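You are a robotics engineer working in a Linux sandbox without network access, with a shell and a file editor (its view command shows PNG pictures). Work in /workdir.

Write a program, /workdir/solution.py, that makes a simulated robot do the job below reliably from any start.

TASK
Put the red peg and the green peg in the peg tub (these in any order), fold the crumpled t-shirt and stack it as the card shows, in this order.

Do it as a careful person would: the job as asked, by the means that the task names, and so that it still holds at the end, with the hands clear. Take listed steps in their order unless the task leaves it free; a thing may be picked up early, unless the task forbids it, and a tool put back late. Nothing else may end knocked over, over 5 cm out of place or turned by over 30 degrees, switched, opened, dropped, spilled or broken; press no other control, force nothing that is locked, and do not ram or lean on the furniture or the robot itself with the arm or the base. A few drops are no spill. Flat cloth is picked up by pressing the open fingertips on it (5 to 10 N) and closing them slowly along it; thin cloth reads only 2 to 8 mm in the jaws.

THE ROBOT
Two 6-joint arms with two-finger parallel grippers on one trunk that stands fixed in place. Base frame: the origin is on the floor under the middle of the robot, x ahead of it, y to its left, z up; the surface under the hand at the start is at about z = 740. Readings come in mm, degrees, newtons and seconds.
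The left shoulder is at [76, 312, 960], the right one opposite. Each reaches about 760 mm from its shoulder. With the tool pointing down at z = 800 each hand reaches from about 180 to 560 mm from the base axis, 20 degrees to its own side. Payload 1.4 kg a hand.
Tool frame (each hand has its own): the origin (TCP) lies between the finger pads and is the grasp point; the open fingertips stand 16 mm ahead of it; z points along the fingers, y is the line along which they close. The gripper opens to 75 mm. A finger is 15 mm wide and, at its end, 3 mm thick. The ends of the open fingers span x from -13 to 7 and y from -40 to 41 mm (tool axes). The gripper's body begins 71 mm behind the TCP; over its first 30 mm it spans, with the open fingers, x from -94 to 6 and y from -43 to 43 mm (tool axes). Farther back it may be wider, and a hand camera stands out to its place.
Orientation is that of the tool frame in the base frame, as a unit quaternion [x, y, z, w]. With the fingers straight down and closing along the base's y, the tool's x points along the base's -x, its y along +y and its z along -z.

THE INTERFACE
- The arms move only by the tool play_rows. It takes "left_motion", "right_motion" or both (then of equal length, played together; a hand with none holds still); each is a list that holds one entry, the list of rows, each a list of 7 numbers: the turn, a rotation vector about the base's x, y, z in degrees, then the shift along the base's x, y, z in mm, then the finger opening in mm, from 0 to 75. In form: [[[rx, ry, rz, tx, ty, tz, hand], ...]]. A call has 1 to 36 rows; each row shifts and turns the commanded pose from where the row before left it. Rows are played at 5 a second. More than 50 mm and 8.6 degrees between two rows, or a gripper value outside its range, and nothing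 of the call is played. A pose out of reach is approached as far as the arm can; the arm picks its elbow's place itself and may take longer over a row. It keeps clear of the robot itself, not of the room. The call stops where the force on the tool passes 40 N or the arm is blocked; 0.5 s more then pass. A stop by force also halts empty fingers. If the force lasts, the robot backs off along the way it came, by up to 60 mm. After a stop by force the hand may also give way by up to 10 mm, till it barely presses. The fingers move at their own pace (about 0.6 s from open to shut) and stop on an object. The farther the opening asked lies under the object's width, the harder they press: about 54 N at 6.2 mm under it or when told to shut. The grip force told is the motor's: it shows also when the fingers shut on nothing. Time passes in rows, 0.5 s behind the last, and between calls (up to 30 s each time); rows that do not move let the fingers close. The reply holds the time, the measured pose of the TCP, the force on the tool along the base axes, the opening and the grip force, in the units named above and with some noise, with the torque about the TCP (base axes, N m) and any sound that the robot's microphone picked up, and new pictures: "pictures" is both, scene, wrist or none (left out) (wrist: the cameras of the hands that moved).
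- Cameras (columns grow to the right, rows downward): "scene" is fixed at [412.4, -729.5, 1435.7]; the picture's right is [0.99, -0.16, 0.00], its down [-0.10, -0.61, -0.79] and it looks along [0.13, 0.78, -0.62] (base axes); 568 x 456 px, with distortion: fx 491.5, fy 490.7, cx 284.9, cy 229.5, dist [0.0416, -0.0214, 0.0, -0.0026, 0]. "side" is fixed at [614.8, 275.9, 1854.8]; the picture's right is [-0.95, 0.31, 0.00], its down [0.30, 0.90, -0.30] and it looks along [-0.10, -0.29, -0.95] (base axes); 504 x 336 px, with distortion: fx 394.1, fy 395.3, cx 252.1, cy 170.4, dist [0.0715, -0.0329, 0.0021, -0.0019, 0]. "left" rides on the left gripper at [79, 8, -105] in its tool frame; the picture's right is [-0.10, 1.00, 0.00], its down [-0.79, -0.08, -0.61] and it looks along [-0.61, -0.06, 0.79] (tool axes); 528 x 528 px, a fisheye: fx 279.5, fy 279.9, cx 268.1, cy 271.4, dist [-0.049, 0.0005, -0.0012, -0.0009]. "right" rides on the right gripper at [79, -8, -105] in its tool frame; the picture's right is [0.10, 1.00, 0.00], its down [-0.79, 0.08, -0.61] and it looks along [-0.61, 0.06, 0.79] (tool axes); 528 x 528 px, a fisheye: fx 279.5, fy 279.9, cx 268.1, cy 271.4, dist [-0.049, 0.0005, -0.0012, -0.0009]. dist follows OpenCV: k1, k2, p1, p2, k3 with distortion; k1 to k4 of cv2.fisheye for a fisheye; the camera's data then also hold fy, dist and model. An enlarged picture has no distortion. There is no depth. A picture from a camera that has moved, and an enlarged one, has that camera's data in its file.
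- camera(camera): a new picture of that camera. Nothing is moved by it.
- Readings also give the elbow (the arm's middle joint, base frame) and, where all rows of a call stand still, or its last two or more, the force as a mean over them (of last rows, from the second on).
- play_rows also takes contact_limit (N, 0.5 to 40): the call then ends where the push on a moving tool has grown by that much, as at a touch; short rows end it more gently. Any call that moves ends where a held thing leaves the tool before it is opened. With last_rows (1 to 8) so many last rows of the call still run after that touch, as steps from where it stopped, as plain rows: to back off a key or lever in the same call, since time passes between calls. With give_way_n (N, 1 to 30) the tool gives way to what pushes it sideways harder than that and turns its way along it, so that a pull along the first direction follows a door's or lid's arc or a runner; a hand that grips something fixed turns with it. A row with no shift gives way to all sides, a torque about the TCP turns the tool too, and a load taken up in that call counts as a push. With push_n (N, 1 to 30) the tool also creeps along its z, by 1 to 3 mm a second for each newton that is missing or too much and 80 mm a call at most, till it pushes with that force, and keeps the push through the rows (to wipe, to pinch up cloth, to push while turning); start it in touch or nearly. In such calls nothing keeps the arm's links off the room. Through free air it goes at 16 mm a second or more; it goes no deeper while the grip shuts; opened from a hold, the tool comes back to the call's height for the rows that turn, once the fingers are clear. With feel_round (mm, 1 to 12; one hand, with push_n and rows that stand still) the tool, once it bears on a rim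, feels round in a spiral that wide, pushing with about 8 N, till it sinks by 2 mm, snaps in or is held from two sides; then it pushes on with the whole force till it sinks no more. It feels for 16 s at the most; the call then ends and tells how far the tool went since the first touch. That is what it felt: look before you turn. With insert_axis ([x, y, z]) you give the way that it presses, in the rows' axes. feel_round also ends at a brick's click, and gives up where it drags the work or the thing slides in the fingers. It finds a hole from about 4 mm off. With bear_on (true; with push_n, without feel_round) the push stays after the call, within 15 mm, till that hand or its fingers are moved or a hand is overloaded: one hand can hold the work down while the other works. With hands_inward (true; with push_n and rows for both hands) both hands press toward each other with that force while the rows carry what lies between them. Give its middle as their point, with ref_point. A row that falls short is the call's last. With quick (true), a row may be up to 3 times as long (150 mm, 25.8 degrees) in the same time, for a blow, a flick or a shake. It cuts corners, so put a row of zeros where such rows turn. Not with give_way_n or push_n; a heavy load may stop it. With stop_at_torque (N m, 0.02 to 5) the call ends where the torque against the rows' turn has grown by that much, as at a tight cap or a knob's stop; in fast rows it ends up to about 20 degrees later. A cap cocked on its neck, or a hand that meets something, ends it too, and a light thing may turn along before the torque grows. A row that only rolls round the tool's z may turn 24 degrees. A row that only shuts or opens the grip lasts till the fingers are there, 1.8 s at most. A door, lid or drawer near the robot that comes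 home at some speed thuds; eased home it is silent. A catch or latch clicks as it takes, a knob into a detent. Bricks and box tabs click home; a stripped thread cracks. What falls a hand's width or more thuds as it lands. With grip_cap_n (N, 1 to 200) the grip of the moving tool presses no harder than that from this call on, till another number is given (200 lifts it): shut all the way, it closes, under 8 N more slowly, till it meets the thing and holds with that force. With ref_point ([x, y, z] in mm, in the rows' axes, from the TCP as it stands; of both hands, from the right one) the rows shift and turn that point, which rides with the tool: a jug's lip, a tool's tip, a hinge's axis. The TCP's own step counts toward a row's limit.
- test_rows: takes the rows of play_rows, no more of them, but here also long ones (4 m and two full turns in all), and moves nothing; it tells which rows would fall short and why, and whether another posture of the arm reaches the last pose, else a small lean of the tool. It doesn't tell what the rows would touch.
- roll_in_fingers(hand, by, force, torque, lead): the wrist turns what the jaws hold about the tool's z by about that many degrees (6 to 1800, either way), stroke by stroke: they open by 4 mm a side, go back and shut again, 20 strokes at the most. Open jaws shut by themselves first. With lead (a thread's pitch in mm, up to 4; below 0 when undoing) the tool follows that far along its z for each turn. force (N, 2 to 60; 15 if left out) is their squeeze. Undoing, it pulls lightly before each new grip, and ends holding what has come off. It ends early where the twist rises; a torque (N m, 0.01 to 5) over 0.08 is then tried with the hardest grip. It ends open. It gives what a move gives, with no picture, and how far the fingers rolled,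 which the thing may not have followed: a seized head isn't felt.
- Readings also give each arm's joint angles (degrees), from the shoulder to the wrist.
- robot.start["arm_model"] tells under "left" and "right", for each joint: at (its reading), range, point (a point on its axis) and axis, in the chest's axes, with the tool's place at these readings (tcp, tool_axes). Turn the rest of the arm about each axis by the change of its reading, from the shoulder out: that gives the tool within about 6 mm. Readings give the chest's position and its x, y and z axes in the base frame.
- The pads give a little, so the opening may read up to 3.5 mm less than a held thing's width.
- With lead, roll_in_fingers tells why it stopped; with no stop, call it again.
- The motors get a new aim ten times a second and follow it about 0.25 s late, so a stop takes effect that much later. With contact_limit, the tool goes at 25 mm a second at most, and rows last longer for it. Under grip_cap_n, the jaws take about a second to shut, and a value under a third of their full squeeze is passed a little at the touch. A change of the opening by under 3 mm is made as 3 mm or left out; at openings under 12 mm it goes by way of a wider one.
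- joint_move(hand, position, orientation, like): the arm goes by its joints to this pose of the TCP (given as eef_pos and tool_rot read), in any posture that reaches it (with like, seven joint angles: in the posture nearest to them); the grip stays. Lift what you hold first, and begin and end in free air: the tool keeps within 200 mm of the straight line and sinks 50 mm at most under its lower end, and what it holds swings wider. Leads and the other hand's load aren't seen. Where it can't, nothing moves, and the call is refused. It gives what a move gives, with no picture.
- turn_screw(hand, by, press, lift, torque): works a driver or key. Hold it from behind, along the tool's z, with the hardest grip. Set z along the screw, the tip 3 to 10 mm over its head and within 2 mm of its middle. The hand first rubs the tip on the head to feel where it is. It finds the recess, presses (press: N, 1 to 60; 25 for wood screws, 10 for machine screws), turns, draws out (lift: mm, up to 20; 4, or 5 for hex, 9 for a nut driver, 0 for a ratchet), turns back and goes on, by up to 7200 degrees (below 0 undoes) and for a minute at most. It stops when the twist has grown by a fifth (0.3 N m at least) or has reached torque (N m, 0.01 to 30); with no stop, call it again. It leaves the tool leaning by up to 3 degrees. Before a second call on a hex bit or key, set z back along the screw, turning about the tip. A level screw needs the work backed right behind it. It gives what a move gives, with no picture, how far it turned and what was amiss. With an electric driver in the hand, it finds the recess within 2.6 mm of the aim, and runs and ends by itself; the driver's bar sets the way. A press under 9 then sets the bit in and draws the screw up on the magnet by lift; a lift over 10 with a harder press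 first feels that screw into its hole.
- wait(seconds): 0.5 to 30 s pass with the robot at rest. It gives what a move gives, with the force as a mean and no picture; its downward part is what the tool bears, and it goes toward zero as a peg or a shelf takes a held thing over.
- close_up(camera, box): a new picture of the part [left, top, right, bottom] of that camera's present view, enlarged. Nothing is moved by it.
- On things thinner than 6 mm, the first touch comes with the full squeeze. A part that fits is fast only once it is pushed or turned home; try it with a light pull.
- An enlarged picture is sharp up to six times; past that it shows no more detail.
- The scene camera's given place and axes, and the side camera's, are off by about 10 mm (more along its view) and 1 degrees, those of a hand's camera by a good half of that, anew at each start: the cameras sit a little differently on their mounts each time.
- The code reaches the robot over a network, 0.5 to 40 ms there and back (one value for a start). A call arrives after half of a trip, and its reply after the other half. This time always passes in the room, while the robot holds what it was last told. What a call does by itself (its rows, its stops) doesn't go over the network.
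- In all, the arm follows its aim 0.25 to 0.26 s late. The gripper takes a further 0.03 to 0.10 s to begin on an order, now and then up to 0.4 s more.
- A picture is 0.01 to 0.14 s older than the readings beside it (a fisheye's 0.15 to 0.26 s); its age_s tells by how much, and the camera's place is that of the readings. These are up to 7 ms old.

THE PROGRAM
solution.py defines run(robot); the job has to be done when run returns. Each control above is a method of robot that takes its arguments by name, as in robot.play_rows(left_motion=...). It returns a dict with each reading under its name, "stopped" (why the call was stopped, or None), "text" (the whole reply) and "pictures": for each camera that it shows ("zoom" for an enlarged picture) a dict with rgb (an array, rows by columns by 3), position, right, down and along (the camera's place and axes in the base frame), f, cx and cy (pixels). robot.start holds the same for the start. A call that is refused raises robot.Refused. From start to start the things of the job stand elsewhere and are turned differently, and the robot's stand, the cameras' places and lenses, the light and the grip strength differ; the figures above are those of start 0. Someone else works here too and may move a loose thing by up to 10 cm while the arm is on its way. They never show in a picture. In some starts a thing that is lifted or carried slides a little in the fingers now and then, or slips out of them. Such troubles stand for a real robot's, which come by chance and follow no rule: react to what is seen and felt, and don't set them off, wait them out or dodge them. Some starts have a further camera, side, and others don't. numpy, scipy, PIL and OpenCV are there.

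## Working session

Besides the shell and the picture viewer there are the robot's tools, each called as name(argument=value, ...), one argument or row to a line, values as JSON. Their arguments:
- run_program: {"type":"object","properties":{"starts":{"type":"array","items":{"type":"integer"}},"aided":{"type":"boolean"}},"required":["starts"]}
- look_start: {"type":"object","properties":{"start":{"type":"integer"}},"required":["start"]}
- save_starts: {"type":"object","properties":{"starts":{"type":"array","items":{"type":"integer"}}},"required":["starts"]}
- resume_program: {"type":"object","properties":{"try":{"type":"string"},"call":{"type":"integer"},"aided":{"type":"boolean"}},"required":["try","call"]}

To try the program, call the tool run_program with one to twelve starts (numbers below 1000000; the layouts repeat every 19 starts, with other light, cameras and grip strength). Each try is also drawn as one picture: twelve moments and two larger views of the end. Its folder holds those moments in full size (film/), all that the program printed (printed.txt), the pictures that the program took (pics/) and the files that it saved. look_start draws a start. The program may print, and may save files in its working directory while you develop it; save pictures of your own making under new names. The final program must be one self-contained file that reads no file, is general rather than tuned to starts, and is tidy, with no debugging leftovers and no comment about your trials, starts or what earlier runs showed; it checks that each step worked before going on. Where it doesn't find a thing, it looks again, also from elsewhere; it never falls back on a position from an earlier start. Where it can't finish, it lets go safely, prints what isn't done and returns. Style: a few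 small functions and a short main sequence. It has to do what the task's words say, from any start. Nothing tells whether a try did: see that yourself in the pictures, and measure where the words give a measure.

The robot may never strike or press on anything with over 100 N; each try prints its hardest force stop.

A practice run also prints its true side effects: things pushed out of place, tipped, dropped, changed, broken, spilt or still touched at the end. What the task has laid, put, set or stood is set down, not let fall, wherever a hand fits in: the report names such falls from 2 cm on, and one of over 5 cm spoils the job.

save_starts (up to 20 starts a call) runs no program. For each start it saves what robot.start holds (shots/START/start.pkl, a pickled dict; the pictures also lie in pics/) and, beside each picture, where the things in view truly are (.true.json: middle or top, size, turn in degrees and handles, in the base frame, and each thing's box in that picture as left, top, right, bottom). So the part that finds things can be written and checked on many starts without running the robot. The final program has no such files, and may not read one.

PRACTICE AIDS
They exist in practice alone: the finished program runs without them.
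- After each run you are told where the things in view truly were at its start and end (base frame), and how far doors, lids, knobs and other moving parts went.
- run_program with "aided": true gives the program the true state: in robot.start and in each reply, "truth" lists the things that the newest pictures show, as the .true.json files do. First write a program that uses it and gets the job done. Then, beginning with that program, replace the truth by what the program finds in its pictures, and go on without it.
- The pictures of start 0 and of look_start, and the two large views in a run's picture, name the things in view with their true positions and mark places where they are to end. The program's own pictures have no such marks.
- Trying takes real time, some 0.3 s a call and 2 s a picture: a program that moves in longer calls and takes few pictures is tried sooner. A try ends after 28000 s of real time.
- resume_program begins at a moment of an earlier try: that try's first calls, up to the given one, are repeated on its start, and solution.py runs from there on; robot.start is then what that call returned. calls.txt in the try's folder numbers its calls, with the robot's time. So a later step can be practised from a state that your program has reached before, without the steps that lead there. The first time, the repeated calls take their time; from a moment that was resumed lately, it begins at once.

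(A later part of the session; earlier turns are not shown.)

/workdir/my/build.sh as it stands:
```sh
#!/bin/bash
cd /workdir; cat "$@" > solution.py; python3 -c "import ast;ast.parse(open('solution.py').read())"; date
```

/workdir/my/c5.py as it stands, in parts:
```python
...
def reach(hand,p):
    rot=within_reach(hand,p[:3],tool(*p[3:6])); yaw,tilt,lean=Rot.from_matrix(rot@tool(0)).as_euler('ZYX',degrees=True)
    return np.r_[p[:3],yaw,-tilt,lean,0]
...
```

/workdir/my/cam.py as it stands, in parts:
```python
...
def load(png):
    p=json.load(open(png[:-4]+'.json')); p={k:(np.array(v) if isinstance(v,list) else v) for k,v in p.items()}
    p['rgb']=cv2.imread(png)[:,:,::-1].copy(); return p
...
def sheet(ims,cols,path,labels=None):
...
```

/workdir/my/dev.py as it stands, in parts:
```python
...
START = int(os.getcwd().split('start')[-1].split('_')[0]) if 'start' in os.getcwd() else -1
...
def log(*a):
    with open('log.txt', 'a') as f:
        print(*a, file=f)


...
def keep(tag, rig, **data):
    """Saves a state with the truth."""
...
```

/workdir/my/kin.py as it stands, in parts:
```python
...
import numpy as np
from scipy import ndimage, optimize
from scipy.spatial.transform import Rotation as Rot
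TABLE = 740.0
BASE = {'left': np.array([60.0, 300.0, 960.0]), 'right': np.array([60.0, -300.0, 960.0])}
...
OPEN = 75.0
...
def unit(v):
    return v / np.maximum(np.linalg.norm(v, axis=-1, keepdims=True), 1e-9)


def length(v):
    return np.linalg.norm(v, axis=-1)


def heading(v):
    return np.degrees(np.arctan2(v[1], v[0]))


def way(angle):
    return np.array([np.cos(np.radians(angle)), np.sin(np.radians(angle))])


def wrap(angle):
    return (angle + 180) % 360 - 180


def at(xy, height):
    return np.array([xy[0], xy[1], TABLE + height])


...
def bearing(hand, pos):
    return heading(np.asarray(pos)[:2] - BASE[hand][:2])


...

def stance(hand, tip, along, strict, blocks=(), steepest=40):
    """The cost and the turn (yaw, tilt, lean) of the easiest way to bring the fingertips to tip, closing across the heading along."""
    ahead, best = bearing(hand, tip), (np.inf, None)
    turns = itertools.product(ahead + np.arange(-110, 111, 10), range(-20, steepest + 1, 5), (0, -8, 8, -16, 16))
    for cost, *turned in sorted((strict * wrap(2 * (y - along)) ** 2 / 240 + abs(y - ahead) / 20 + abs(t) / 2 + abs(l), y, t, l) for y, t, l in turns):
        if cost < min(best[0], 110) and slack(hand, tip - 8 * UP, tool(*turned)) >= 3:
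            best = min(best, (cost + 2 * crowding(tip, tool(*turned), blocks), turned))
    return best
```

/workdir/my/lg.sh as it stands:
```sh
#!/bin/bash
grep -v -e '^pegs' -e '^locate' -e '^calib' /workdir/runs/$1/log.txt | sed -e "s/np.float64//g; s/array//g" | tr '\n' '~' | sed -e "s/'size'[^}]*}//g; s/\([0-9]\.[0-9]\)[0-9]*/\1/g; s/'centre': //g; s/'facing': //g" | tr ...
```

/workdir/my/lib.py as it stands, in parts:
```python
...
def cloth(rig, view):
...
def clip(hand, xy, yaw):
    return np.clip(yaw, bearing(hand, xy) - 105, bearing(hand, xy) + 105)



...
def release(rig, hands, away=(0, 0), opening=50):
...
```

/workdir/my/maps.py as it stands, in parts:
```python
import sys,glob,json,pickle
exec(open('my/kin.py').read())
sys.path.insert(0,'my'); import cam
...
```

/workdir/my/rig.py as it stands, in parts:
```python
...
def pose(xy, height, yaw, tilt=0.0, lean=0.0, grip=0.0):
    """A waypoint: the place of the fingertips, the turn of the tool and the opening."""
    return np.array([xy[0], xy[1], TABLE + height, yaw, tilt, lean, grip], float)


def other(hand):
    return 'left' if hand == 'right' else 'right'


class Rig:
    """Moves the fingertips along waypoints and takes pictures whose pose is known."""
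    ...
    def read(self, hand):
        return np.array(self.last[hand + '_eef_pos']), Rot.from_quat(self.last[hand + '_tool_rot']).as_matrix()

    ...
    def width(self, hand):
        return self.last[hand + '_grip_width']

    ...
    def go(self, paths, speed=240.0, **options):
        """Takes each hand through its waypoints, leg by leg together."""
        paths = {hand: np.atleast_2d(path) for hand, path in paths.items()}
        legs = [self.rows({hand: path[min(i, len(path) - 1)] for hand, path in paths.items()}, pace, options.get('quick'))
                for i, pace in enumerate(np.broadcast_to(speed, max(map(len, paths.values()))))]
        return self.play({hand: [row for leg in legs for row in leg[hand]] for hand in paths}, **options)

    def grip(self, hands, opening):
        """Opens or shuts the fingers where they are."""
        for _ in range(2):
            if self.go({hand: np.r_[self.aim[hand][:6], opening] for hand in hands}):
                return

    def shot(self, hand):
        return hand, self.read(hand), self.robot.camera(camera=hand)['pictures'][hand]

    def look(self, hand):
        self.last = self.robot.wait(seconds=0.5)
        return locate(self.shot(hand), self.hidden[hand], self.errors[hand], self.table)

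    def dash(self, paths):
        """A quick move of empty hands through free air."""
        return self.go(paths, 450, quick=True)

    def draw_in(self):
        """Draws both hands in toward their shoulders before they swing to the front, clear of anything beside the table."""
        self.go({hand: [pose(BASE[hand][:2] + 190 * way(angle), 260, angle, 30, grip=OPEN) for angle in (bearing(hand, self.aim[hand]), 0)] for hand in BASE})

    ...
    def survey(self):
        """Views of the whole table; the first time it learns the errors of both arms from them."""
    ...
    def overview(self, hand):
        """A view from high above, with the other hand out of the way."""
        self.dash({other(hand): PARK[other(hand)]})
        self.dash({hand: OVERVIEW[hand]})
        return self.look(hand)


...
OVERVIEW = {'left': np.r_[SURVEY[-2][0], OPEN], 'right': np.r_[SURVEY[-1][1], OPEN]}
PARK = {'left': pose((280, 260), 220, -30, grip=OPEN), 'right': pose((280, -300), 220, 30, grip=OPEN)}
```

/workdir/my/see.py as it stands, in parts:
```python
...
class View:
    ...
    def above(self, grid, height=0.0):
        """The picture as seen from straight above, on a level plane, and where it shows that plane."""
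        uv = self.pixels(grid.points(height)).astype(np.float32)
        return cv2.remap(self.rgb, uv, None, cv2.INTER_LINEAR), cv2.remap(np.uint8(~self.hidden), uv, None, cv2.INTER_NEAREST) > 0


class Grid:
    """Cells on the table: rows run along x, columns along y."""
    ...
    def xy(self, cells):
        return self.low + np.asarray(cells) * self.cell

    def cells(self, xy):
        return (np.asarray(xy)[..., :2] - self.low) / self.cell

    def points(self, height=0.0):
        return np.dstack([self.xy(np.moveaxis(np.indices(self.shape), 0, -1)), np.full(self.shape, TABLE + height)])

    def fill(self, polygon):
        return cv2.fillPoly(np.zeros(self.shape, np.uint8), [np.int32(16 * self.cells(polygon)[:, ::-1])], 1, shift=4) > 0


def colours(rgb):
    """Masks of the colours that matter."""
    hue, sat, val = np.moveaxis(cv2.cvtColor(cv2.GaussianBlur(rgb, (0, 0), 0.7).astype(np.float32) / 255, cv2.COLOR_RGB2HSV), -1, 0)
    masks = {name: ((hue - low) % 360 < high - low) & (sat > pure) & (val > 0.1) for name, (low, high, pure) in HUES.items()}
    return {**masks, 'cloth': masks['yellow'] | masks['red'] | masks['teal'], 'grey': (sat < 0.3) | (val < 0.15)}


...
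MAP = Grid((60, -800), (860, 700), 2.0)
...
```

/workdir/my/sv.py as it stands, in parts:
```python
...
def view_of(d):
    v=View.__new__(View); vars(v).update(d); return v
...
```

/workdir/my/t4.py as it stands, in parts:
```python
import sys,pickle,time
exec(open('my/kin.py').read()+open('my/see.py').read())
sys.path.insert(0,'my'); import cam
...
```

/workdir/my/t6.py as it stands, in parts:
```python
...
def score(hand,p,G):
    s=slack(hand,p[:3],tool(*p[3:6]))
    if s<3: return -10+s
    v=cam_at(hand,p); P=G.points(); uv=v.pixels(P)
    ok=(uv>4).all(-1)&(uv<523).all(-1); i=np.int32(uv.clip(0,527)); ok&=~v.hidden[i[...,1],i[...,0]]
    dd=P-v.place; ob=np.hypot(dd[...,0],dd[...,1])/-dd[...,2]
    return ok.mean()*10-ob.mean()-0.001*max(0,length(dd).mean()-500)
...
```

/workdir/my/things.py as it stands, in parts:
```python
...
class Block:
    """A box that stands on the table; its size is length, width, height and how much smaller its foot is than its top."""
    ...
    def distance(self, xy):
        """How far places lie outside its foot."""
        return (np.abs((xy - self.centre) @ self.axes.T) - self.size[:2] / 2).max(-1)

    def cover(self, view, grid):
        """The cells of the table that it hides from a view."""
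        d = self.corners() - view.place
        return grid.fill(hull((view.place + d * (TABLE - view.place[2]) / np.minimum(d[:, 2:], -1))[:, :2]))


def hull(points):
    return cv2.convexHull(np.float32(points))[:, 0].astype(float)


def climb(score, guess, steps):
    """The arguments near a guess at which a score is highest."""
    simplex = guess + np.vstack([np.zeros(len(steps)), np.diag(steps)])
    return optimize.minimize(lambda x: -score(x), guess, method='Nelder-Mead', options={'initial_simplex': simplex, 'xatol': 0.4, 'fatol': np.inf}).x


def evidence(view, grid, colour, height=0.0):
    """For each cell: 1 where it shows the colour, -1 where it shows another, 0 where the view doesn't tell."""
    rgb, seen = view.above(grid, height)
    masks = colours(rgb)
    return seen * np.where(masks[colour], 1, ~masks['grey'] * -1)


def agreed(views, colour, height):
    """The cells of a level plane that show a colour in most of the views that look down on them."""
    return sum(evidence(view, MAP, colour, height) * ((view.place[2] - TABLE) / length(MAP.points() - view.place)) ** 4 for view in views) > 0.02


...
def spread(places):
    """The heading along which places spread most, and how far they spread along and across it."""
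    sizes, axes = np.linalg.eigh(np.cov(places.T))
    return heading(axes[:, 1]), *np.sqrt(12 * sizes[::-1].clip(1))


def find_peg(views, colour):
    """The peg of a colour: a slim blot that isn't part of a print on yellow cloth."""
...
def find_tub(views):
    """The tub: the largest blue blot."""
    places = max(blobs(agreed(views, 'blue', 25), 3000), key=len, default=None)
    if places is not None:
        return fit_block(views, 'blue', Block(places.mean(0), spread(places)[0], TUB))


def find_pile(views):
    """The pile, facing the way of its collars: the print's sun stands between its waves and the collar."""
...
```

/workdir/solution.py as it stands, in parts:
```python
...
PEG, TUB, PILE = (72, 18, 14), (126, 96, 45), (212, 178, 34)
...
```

View /workdir/my/a.png

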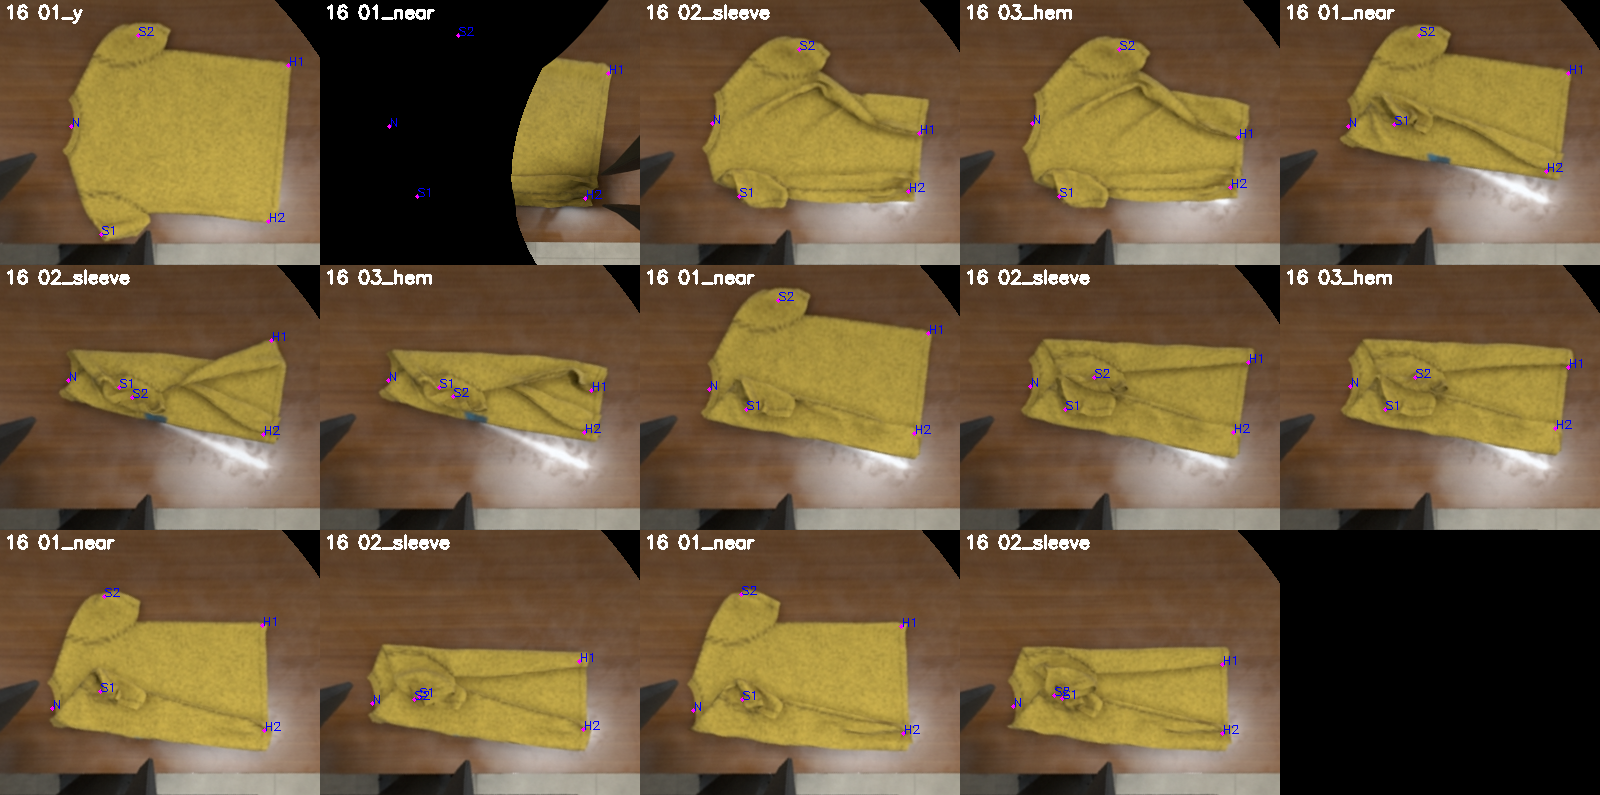

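```bash
cd /workdir
python3 - <<'E'
s=open('my/kin.py').read()
s=s.replace("def stance(hand, tip, along, strict, blocks=(), steepest=40):","def stance(hand, tip, along, strict, blocks=(), steepest=40, leans=(0, -8, 8, -16, 16)):")
s=s.replace("range(-20, steepest + 1, 5), (0, -8, 8, -16, 16))","range(-20, steepest + 1, 5), leans)")
open('my/kin.py','w').write(s)
s=open('my/rig.py').read()
s=s.replace("PARK = {'left': pose((280, 260), 220, -30, grip=OPEN), 'right': pose((280, -300), 220, 30, grip=OPEN)}","PARK = {'left': pose((280, 260), 220, -30, grip=OPEN), 'right': pose((280, -450), 220, -10, grip=OPEN)}")
s=s.replace('''        self.dash({other(hand): PARK[other(hand)]})
        self.dash({hand: OVERVIEW[hand]})
''','''        self.dash({other(hand): PARK[other(hand)], hand: OVERVIEW[hand]})
''')
s=s.replace('''    def shot(self, hand):''','''    def let_go(self, hands, opening, height=None):
        """Opens the fingers, after sinking straight down to a height if one is given, and lifts the hands clear."""
        if height is not None:
            self.go({hand: np.r_[self.aim[hand][:2], TABLE + height, self.aim[hand][3:]] for hand in hands}, 160)
        self.go({hand: [np.r_[self.aim[hand][:6] + (0, 0, up, 0, 0, 0), opening] for up in (1, 2, 3, 110)] for hand in hands}, [6, 6, 6, 220])

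    def shot(self, hand):''')
open('my/rig.py','w').write(s)
s=open('my/see.py').read()
s=s.replace("'grey': (sat < 0.3) | (val < 0.15)}","'grey': (sat < 0.3) | (val < 0.15), 'dark': (sat < 0.3) & (val < 0.4)}")
open('my/see.py','w').write(s)
E
cat > my/pegs.py <<'E'


# ---------------------------------------------------------------- putting the pegs away

def in_tub(views, tub, colour):
    outside = tub.distance(MAP.xy(np.argwhere(agreed(views, colour, 12))))
    return (outside < 0).sum() > max(50, 0.9 * (outside < 40).sum())


def peg_stance(hand, peg, blocks):
    return stance(hand, at(peg.centre, 0), peg.facing, 1, blocks)


def tub_stance(hand, tub, blocks):
    return stance(hand, at(tub.centre - 10 * way(bearing(hand, tub.centre)), 28), tub.facing, 0.1, blocks, steepest=55)


def take_peg(rig, hand, peg, turned):
    """Picks a peg up; tells whether the fingers hold it."""
    rig.dash({hand: PARK[hand], other(hand): PARK[other(hand)]})
    if rig.go({hand: [pose(peg.centre, height, *turned, grip=50) for height in (110, 30, -2)]}, [240, 160, 60]):
        rig.grip([hand], 0)
    rig.go({hand: rig.aim[hand] + (0, 0, 110, 0, 0, 0, 0)}, 160)
    return 5 < rig.width(hand) < 30


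def set_down(rig, hand, xy, height, turned):
    """Sets what the hand holds down at a place or, if the way there is barred, where it has got to."""
    there = rig.go({hand: [pose(xy, h, *turned) for h in (110, 70, height)]}, [200, 160, 60])
    rig.let_go([hand], min(OPEN, rig.width(hand) + 14), None if there else height)


def place_in_tub(rig, hand, tub, offset, blocks):
    """Lowers the peg into the tub, after a look whether the tub still stands there; tells whether it could."""
    for _ in range(3):
        turned = tub_stance(hand, tub, blocks)[1]
        if turned is None or not rig.go({hand: pose(tub.centre, 110, *turned)}):
            return False
        seen = find_tub([rig.look(hand)])
        log('tub', vars(tub), seen and vars(seen))  # dev
        if seen is None or length(seen.centre - tub.centre) < 30:
            break
        tub = seen
    set_down(rig, hand, tub.centre + offset * tub.axes[0], 16 + max(0, turned[1] - 35) / 2, turned)
    return True


def shared_spot(views):
    """The free place on the table that both hands reach best."""
    free = MAP.xy(np.argwhere(ndimage.distance_transform_edt(agreed(views, 'wood', 0)) * MAP.cell > 45))
    free = free[free[:, 0] > 300]
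    return free[np.max([length(free - BASE[hand][:2]) for hand in BASE], 0).argmin()]


def move_peg(rig, views, colour, peg, tub, blocks):
    """Takes a peg to the tub or, if no hand reaches both, to where the other hand can take it."""
    takes = {hand: peg_stance(hand, peg, blocks + [tub]) for hand in BASE}
    hand = min(BASE, key=lambda hand: takes[hand][0] + min(100, tub_stance(hand, tub, blocks)[0]))
    log('move', colour, hand, takes)  # dev
    if takes[hand][1] and take_peg(rig, hand, peg, takes[hand][1]) and not place_in_tub(rig, hand, tub, 13 if colour == 'red' else -13, blocks):
        spot = shared_spot(views)
        set_down(rig, hand, spot, 4, stance(hand, at(spot, 0), bearing(other(hand), spot), 0.2, blocks)[1] or rig.aim[hand][3:6])


def stow_pegs(rig, views, blocks):
    """Puts both pegs in the tub; gives the tub and the colours of the pegs that aren't in it."""
    left = ['red', 'green']
    for _ in range(9):
        tub = find_tub(views)
        if tub:
            left = [colour for colour in ('red', 'green') if not in_tub(views, tub, colour)]
        if not left:
            break
        pegs = [(colour, peg) for colour in left if (peg := find_peg(views, colour))]
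        log('stow', left, tub and vars(tub), [(c, vars(p)) for c, p in pegs])  # dev
        if tub and pegs:
            move_peg(rig, views, *pegs[0], tub, blocks)
            rig.dash(PARK)
            views = [rig.overview(hand) for hand in BASE]
        else:
            views = rig.survey()
    return tub, left
E
cat > my/shirt.py <<'E'


# ---------------------------------------------------------------- seeing the shirt

WORK = Grid((100, -800), (800, 400), 2.0)
HALF_OUTLINE = np.array([(0, 0), (158, 0), (164, 256), (205, 250), (235, 340), (139, 397), (53, 438), (0, 420)], float)
OUTLINE = np.r_[HALF_OUTLINE, HALF_OUTLINE[-2:0:-1] * (-1, 1)]
CORNERS = {'sleeve': ((228, 320), (1, 0.3)), 'hem': ((158, 0), (1, -1))}


class Flat:
    """Where the shirt lies if it is flat. Its own axes: u from its middle to the left of the way it faces, v from its hem."""

    def __init__(self, x):
        self.facing = wrap(x[2])
        self.axes = np.array([way(x[2] + 90), way(x[2])])
        self.hem = x[:2] - 215 * self.axes[1]

    def place(self, uv):
        return self.hem + np.asarray(uv) @ self.axes

    def own(self, xy):
        return (xy - self.hem) @ self.axes.T


class Shirt:
    """The loose shirt as a view shows it."""

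    def __init__(self, view, blocks):
        rgb, seen = view.above(WORK, 3)
        masks = colours(rgb)
        for block in blocks:
            seen &= ~ndimage.binary_dilation(block.cover(view, WORK), iterations=6)
        parts, count = ndimage.label(ndimage.binary_opening(ndimage.binary_closing(masks['cloth'] & seen, iterations=2)))
        self.mask = ndimage.binary_fill_holes(parts == np.argmax([0, *ndimage.sum(masks['yellow'], parts, range(1, count + 1))])) & (count > 0)
        self.evidence = np.where(self.mask, 1, -1 * (seen & ~masks['dark']))
        self.places = WORK.xy(np.argwhere(self.mask))
        self.print = self.mask & (masks['red'] | masks['teal'])
        self.face_up = self.print.sum() * WORK.cell ** 2 > 2500

    def around(self, place):
        return self.places[length(self.places - place) < 40]

    def inward(self, place):
        """The way from a place on the outline into the cloth."""
        return unit(self.around(place).mean(0) - place)

    def tip(self, score):
        """The corner of the outline that scores highest, sharp ones first."""
        return max(hull(self.places), key=lambda place: score(place) - 0.06 * len(self.around(place)) * WORK.cell ** 2)

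    def fit(self, facings=range(0, 360, 15)):
        """The flat shirt that matches best, and the share of it that doesn't match."""
        def overlap(x):
            flat = Flat(x)
            return self.evidence[WORK.fill(flat.place(OUTLINE))].sum() + self.print[WORK.fill(flat.place([(-80, 210), (80, 210), (80, 340), (-80, 340)]))].sum()

        guesses = sorted((np.r_[self.places.mean(0), facing] for facing in facings), key=overlap)
        flat = Flat(max((climb(overlap, guess, (15, 15, 8)) for guess in guesses[-4:]), key=overlap))
        inside = WORK.fill(flat.place(OUTLINE))
        return flat, ((self.evidence[inside] < 0).sum() + self.mask[~inside].sum()) / inside.sum()

    def corner(self, flat, part, side):
        """The place of a sleeve's end or of a corner of the hem; side is 1 where u is positive, else -1."""
        where, outward = np.array(CORNERS[part]) * (side, 1)
        gaps = length(self.places - flat.place(where))
        near = self.places[gaps < gaps.min() + 70]
        return near[(near @ (outward @ flat.axes)).argmax()]
E
cat > my/d7.py <<'E'
exec(open('/workdir/my/sv.py').read())
for n in ('things','shirt'): exec(open(f'/workdir/my/{n}.py').read())
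import time
ims=[];L=[]
for f in [f for p in sys.argv[1:] for f in sorted(glob.glob(p))]:
    d=pickle.load(open(f,'rb'))
    if 'view' not in d: continue
    v=view_of(d['view']); t0=time.time()
    s=Shirt(v,[Block(t['centre'][:2],t['yaw']+90*('fold' in t['name']),PILE if 'fold' in t['name'] else TUB) for t in d['state'].get('boxes',[])])
    flat,bad=s.fit(); G=Grid((140,-760),(720,100),2.6)
    im=np.ascontiguousarray(v.above(G,3)[0][::-1,::-1]); px=lambda q:np.int32(np.array(G.shape)-1-G.cells(q))[...,::-1]
    cv2.polylines(im,[px(flat.place(OUTLINE))],True,(0,255,255),1)
    for p in CORNERS:
        for side in (1,-1): cv2.circle(im,tuple(px(s.corner(flat,p,side)).tolist()),3,(255,0,255),-1)
    ims.append(im); L.append('%s %.2f %s %.1fs'%(f.split('start')[1][:6],bad,'up' if s.face_up else '',time.time()-t0))
cam.sheet(ims,5,'/workdir/my/a.png',L)
E
python3 my/d7.py 'runs/007_start0/k0[57]*' 'runs/007_start2/k0[579]*' 'runs/007_start16/k0[468]*' 'runs/010_start16/k01*' 'runs/011_start16/k*'
```

```text
(no output)
```

View /workdir/my/a.png

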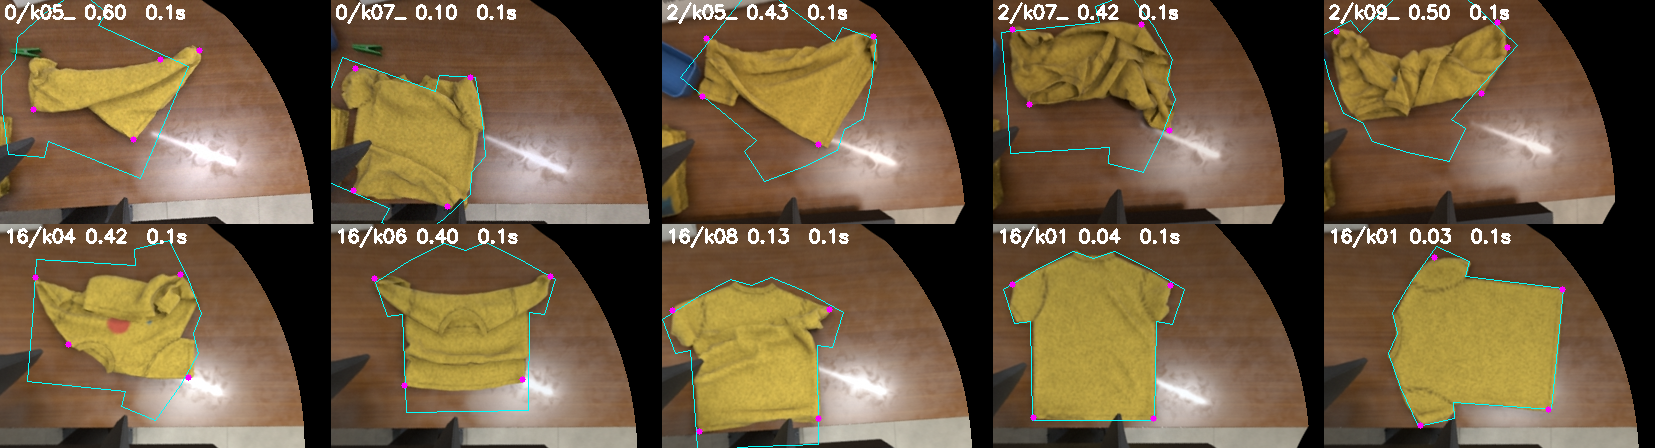

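```bash
cd /workdir; python3 - <<'E'
s=open('my/rig.py').read()
s=s.replace("for up in (1, 2, 3, 110)] for hand in hands}, [6, 6, 6, 220])","for up in (1.2, 2.4, 3.6, 110)] for hand in hands}, [6.5, 6.5, 6.5, 220])")
open('my/rig.py','w').write(s)
s=open('my/shirt.py').read()
s=s.replace("np.where(self.mask, 1, -1 * (seen & ~masks['dark']))","np.where(self.mask, 1, np.where(seen & ~masks['dark'], -1, -0.3))")
s=s.replace('''    def fit(self, facings=range(0, 360, 15)):
        """The flat shirt that matches best, and the share of it that doesn't match."""
        def overlap(x):
            flat = Flat(x)
            return self.evidence[''','''    def fit(self, facings=(0, 90, 180, 270), beyond=0):
        """The flat shirt that matches best what lies beyond an x, and the share of it that doesn't match."""
        evidence = self.evidence * (WORK.points()[..., 0] > beyond)

        def overlap(x):
            flat = Flat(x)
            return evidence[''')
s=s.replace('''        guesses = sorted((np.r_[self.places.mean(0), facing] for facing in facings), key=overlap)
        flat = Flat(max((climb(overlap, guess, (15, 15, 8)) for guess in guesses[-4:]), key=overlap))
''','''        flat = Flat(max((climb(overlap, np.r_[self.places.mean(0), facing], (15, 15, 8)) for facing in facings), key=overlap))
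''')
s=s.replace("((self.evidence[inside] < 0).sum() + self.mask[~inside].sum()) / inside.sum()","((evidence[inside] == -1).sum() + (evidence[~inside] == 1).sum()) / (evidence[inside] != 0).sum()")
s+='''
    def edge(self, flat, side, low, high):
        """The outline's u on one side as a straight line over v (slope, offset), from where it shows between two values of v."""
        own = flat.own(self.places)
        rim = np.array([(side * (side * band[:, 0]).max(), v) for v in range(low, high, 10) if len(band := own[abs(own[:, 1] - v) < 3])])
        rim = rim[self.evidence[tuple(np.int32(WORK.cells(flat.place(rim + (8 * side, 0)))).T)] == -1]
        return stats.theilslopes(*rim.T)[:2] if len(rim) > 3 else None
'''
open('my/shirt.py','w').write(s)
s=open('my/kin.py').read()
s=s.replace("import ndimage, optimize","import ndimage, optimize, stats")
open('my/kin.py','w').write(s)
E
cat > my/spread.py <<'E'


# ---------------------------------------------------------------- spreading the shirt

LEFT_Y = -145.0


def see_shirt(rig, blocks, tag=''):
    view = rig.overview('right')
    shirt = Shirt(view, blocks)
    snap(rig, tag, view, blocks)  # dev
    return shirt


def grasp_pose(hand, edge, inward, bite, opening, blocks):
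    """The waypoint from which the fingers gather a bite of cloth from its edge, or None if it is out of reach."""
    xy = edge + (bite - opening / 2) * inward
    turned = stance(hand, at(xy, -4), heading(inward) + 90, 0.4, blocks, leans=(0,))[1]
    return turned and pose(xy, 0, *turned, grip=opening)


def holds(rig, hands):
    return all(rig.width(hand) > 0.7 for hand in hands)


def pinch(rig, spots, depth=11):
    """Presses the open fingertips on the cloth at these waypoints and closes them along it; tells whether all hold it."""
    lifted = lambda spot, by, shut=0: spot + (0, 0, by, 0, 0, 0, -shut * spot[6])
    log('pinch', spots)  # dev
    if not rig.dash({hand: lifted(spot, 130) for hand, spot in spots.items()}):
        return False
    rig.go({hand: [lifted(spot, 36), lifted(spot, 2)] for hand, spot in spots.items()}, [220, 60])
    low = {hand: max(rig.tip(hand)[2] - spot[2], 0) - depth for hand, spot in spots.items()}
    steps = ((2, 0), (0.8, 0), (-1.6, 1), (-0.4, 1), (0.8, 1))
    if not rig.go({hand: [lifted(spot, low[hand] + by, shut) for by, shut in steps] for hand, spot in spots.items()}, [70, 6.5, 6.5, 6.5, 6.5]):
        rig.grip(spots, 0)
    return holds(rig, spots)


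def take(rig, shirt, edges, blocks, bite=26, opening=34):
    """Takes the cloth by a place on its edge with each hand, biting deeper where a hand came up empty."""
    for more in (0, 14):
        spots = {hand: grasp_pose(hand, edge, shirt.inward(edge), bite + more, opening + more, blocks)
                 for hand, edge in edges.items() if not (more and holds(rig, [hand]))}
        if any(spot is None for spot in spots.values()):
            break
        if pinch(rig, spots) and holds(rig, edges):
            return True
        rig.let_go([hand for hand in spots if not holds(rig, [hand])] or spots, opening)
    rig.let_go(edges, opening)
    return False


def carry(rig, steps, speed=220):
    """Takes both hands through steps (left xy, height, right xy, height); the tools turn with the line between them."""
    first = {hand: rig.aim[hand].copy() for hand in BASE}
    paths = {hand: [] for hand in BASE}
    for left, left_height, right, right_height in steps:
        turned = wrap(heading(np.subtract(left, right)) - heading(first['left'] - first['right']))
        for hand, xy, height in (('left', left, left_height), ('right', right, right_height)):
            paths[hand].append(pose(xy, height, np.clip(first[hand][3] + turned, bearing(hand, xy) - 105, bearing(hand, xy) + 105)))
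    return rig.go(paths, speed) and holds(rig, BASE)


def abreast(x, height, gap, rise=0.0):
    """A step with both hands at one x, the left one higher by rise."""
    return (x, LEFT_Y), height + rise, (x, LEFT_Y - gap), height


def hang(rig, x, height, rise=0.0):
    """Lifts the shirt by both hands and draws them apart till it is taut; gives the gap between them along y, or None."""
    left, right = (rig.aim[hand].copy() for hand in BASE)
    gap = np.sqrt(max(length(left[:2] - right[:2]), 260) ** 2 - rise ** 2) - 15
    rig.go({hand: rig.aim[hand] + (0, 0, 70, 0, 0, 0, 0) for hand in BASE})
    if not carry(rig, [abreast(x, height, gap, rise)]):
        return None
    for _ in range(6):
        lag = gap - (rig.tip('left') - rig.tip('right'))[1]
        log('stretch', round(gap), round(lag), np.round(rig.last['left_force']), np.round(rig.last['right_force']))  # dev
        if lag > 16 or gap > 500:
            break
        gap += 25
        if not carry(rig, [abreast(x, height, gap, rise)], 130):
            return None
    return gap - max(lag, 0) - 6


def spread_out(rig, shirt, left, right, path, blocks):
    """Hangs the shirt from two places and lays it down along a path of (x, height); tells whether that worked."""
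    if not take(rig, shirt, {'left': left, 'right': right}, blocks):
        return False
    gap = hang(rig, 420, 450)
    laid = gap and carry(rig, [abreast(x, height, gap) for x, height in path])
    rig.let_go(BASE, 40, None if laid else 60)
    return laid


def string_out(rig, shirt, tip, blocks):
    """Hangs the shirt from one place and trails it over the table, so that its lowest corner ends up at the right."""
    if not take(rig, shirt, {'right': tip}, blocks, *((26, 34) if len(shirt.around(tip)) * WORK.cell ** 2 < 1500 else (45, 64))):
        return False
    start = rig.aim['right']
    path = [start + (0, 0, 140, 0, 0, 0, 0), pose((340, -420), 540, -15), pose((340, -690), 545, -45), pose((340, -400), 275, -15), pose((340, -115), 22, 30)]
    laid = rig.go({'right': path}) and holds(rig, ['right'])
    rig.let_go(['right'], 50, None if laid else 60)
    return laid


INWARD = ((595, 440), (570, 360), (400, 180), (238, 20))
OUTWARD = ((215, 450), (240, 370), (410, 190), (575, 45))


def named_corners(shirt, flat):
    """The shirt's corners by part and by the wearer's side."""
    return {(part, name): shirt.corner(flat, part, -side if shirt.face_up else side)
            for part in CORNERS for name, side in (('left', 1), ('right', -1))}


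def next_hold(shirt, flat, blocks):
    """The two corners to take next, and the way the shirt will face after it is laid outward (None for its own left side)."""
    corners = named_corners(shirt, flat)
    for left, right, facing in ((('sleeve', 'left'), ('hem', 'left'), None), (('sleeve', 'right'), ('hem', 'right'), 90),
                                (('hem', 'left'), ('hem', 'right'), 180), (('hem', 'right'), ('hem', 'left'), 180)):
        if all(grasp_pose(hand, corners[name], shirt.inward(corners[name]), 26, 34, blocks) is not None for hand, name in zip(BASE, (left, right))):
            return corners[left], corners[right], facing


def flatten(rig, blocks):
    """Spreads the shirt till it shows its own left sleeve and hem corner; gives it and those two places, or None."""
    strung, spreads, expected = False, 0, None
    for _ in range(LIMIT):
        shirt = see_shirt(rig, blocks, 'look')
        flat, misfit = shirt.fit() if expected is None else shirt.fit([expected])
        hold = next_hold(shirt, flat, blocks) if misfit < (0.25 if expected is None else 0.4) else None
        log('fit', round(flat.facing), round(misfit, 2), 'up' if shirt.face_up else 'down', hold, strung, spreads, expected)  # dev
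        left, right = (shirt.tip(lambda place: place @ way(angle)) for angle in ((135, 20) if spreads else (90, -90)))
        if hold and hold[2] is None:
            return shirt, *hold[:2]
        if hold:
            expected = hold[2] if spread_out(rig, shirt, *hold[:2], OUTWARD, blocks) else None
        elif 0 < spreads < 3 or strung and length(left - right) > 400:
            spreads, expected = spreads + 1 if spread_out(rig, shirt, left, right, INWARD, blocks) else 0, None
        else:
            middle = shirt.places.mean(0)
            tip = right if strung or spreads else shirt.tip(lambda place: length(place - middle) - max(0, length(place - BASE['right'][:2]) - 480))
            strung, spreads, expected = string_out(rig, shirt, tip, blocks), 0, None
E
cat > my/fold.py <<'E'


# ---------------------------------------------------------------- folding

HALF_WIDTH = 94.0


def lay_and_fold_near_side(rig, shirt, sleeve, corner, blocks):
    """Lays the shirt face down with its collar to the left and turns the held side in; tells whether the rest lies flat."""
    if not take(rig, shirt, {'left': sleeve, 'right': corner}, blocks, 22, 28):
        return False
    gap = hang(rig, 450, 400, 70)
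    both = lambda left_x, left_height, right_x, right_height: ((left_x, LEFT_Y), left_height, (right_x, LEFT_Y - gap), right_height)
    path = [both(605, 460, 605, 390), both(420, 275, 420, 205), both(240, 125, 236, 52), both(250, 112, 246, 58), both(290, 70, 285, 44), both(322, 24, 306, 16)]
    if not (gap and carry(rig, path, [200, 200, 200, 110, 110, 110])):
        rig.let_go(BASE, 40, 60)
        return False
    rig.let_go(['right'], 30)
    rig.dash({'right': OVERVIEW['right']})
    view = rig.look('right')
    shirt = Shirt(view, blocks)
    snap(rig, 'held', view, blocks)  # dev
    flat, misfit = shirt.fit([90], 330)
    edge = shirt.edge(flat, 1, 100, 300)
    log('held', flat.hem, flat.facing, misfit, edge, flat.own(rig.tip('left')[:2]))  # dev
    more = np.clip(2 * (np.polyval(edge, 320) - HALF_WIDTH), -20, 80) if edge else 0
    rig.go({'left': rig.aim['left'] + (*(-more * flat.axes[0]), -6, 0, 0, 0, 0)}, 80)
    rig.let_go(['left'], 30)
    return misfit < 0.15 and not shirt.face_up


def fold_far_side(rig, blocks):
    shirt = see_shirt(rig, blocks, 'near')
    flat, misfit = shirt.fit([90], 330)
    near = shirt.edge(flat, 1, 40, 380)
    log('near', flat.hem, flat.facing, misfit, near)  # dev
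    sleeve = shirt.corner(flat, 'sleeve', -1)
    spot = grasp_pose('right', sleeve, flat.axes[0], 22, 28, blocks)
    if spot is None or not pinch(rig, {'right': spot}):
        rig.let_go(['right'], 30)
        return False
    flap = -flat.own(sleeve)[0] - HALF_WIDTH
    end = sleeve + (2 * flap - 20) * np.array([1, SLANT]) @ flat.axes
    log('far', flat.own(sleeve), flat.own(end), SLANT)  # dev
    rig.go({'right': [pose(spot[:2] + share * (end - spot[:2]), height, spot[3], (1 - share) * spot[4])
                      for share, height in ((0.12, 0.3 * flap), (0.5, 0.65 * flap), (0.85, 0.4 * flap + 5), (1, 18))]}, 150)
    rig.let_go(['right'], 30)
    shirt = see_shirt(rig, blocks, 'strip')
    log('strip', shirt.edge(flat, 1, 40, 380), shirt.edge(flat, -1, 40, 380))  # dev
    return True
E
cat >> my/dev.py <<'E'


def snap(rig, tag, view, blocks, **data):
    rig.last['truth'] = rig.robot.camera(camera='scene').get('truth', []) if AIDED[0] else []
    keep(tag, rig, view=view, blocks=[vars(b) for b in blocks], **data)


AIDED = [True]
E
cat > my/m2.py <<'E'

LIMIT = 9
SLANT = (0.1, 0.2, 0.3)[START % 3]


def run(robot):
    rig = Rig(robot)
    rig.draw_in()
    views = rig.survey()
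    pile = find_pile(views)
    tub, left = stow_pegs(rig, views, [pile])
    blocks = [pile, tub]
    found = flatten(rig, blocks)
    done = found and lay_and_fold_near_side(rig, *found, blocks) and fold_far_side(rig, blocks)
    print(left, bool(found), done)
E
cat > my/mk.sh <<'E'
#!/bin/bash
cd /workdir/my; ./build.sh my/kin.py my/see.py my/rig.py my/things.py my/pegs.py my/shirt.py my/spread.py my/fold.py my/dev.py my/$1.py; python3 -m pyflakes ../solution.py 2>/dev/null
E
chmod +x my/mk.sh; my/mk.sh m2; python3 -c "import pyflakes" 
```

```text
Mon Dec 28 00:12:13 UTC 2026Traceback (most recent call last):
  File "<string>", line 1, in <module>
    import pyflakes
ModuleNotFoundError: No module named 'pyflakes'
```

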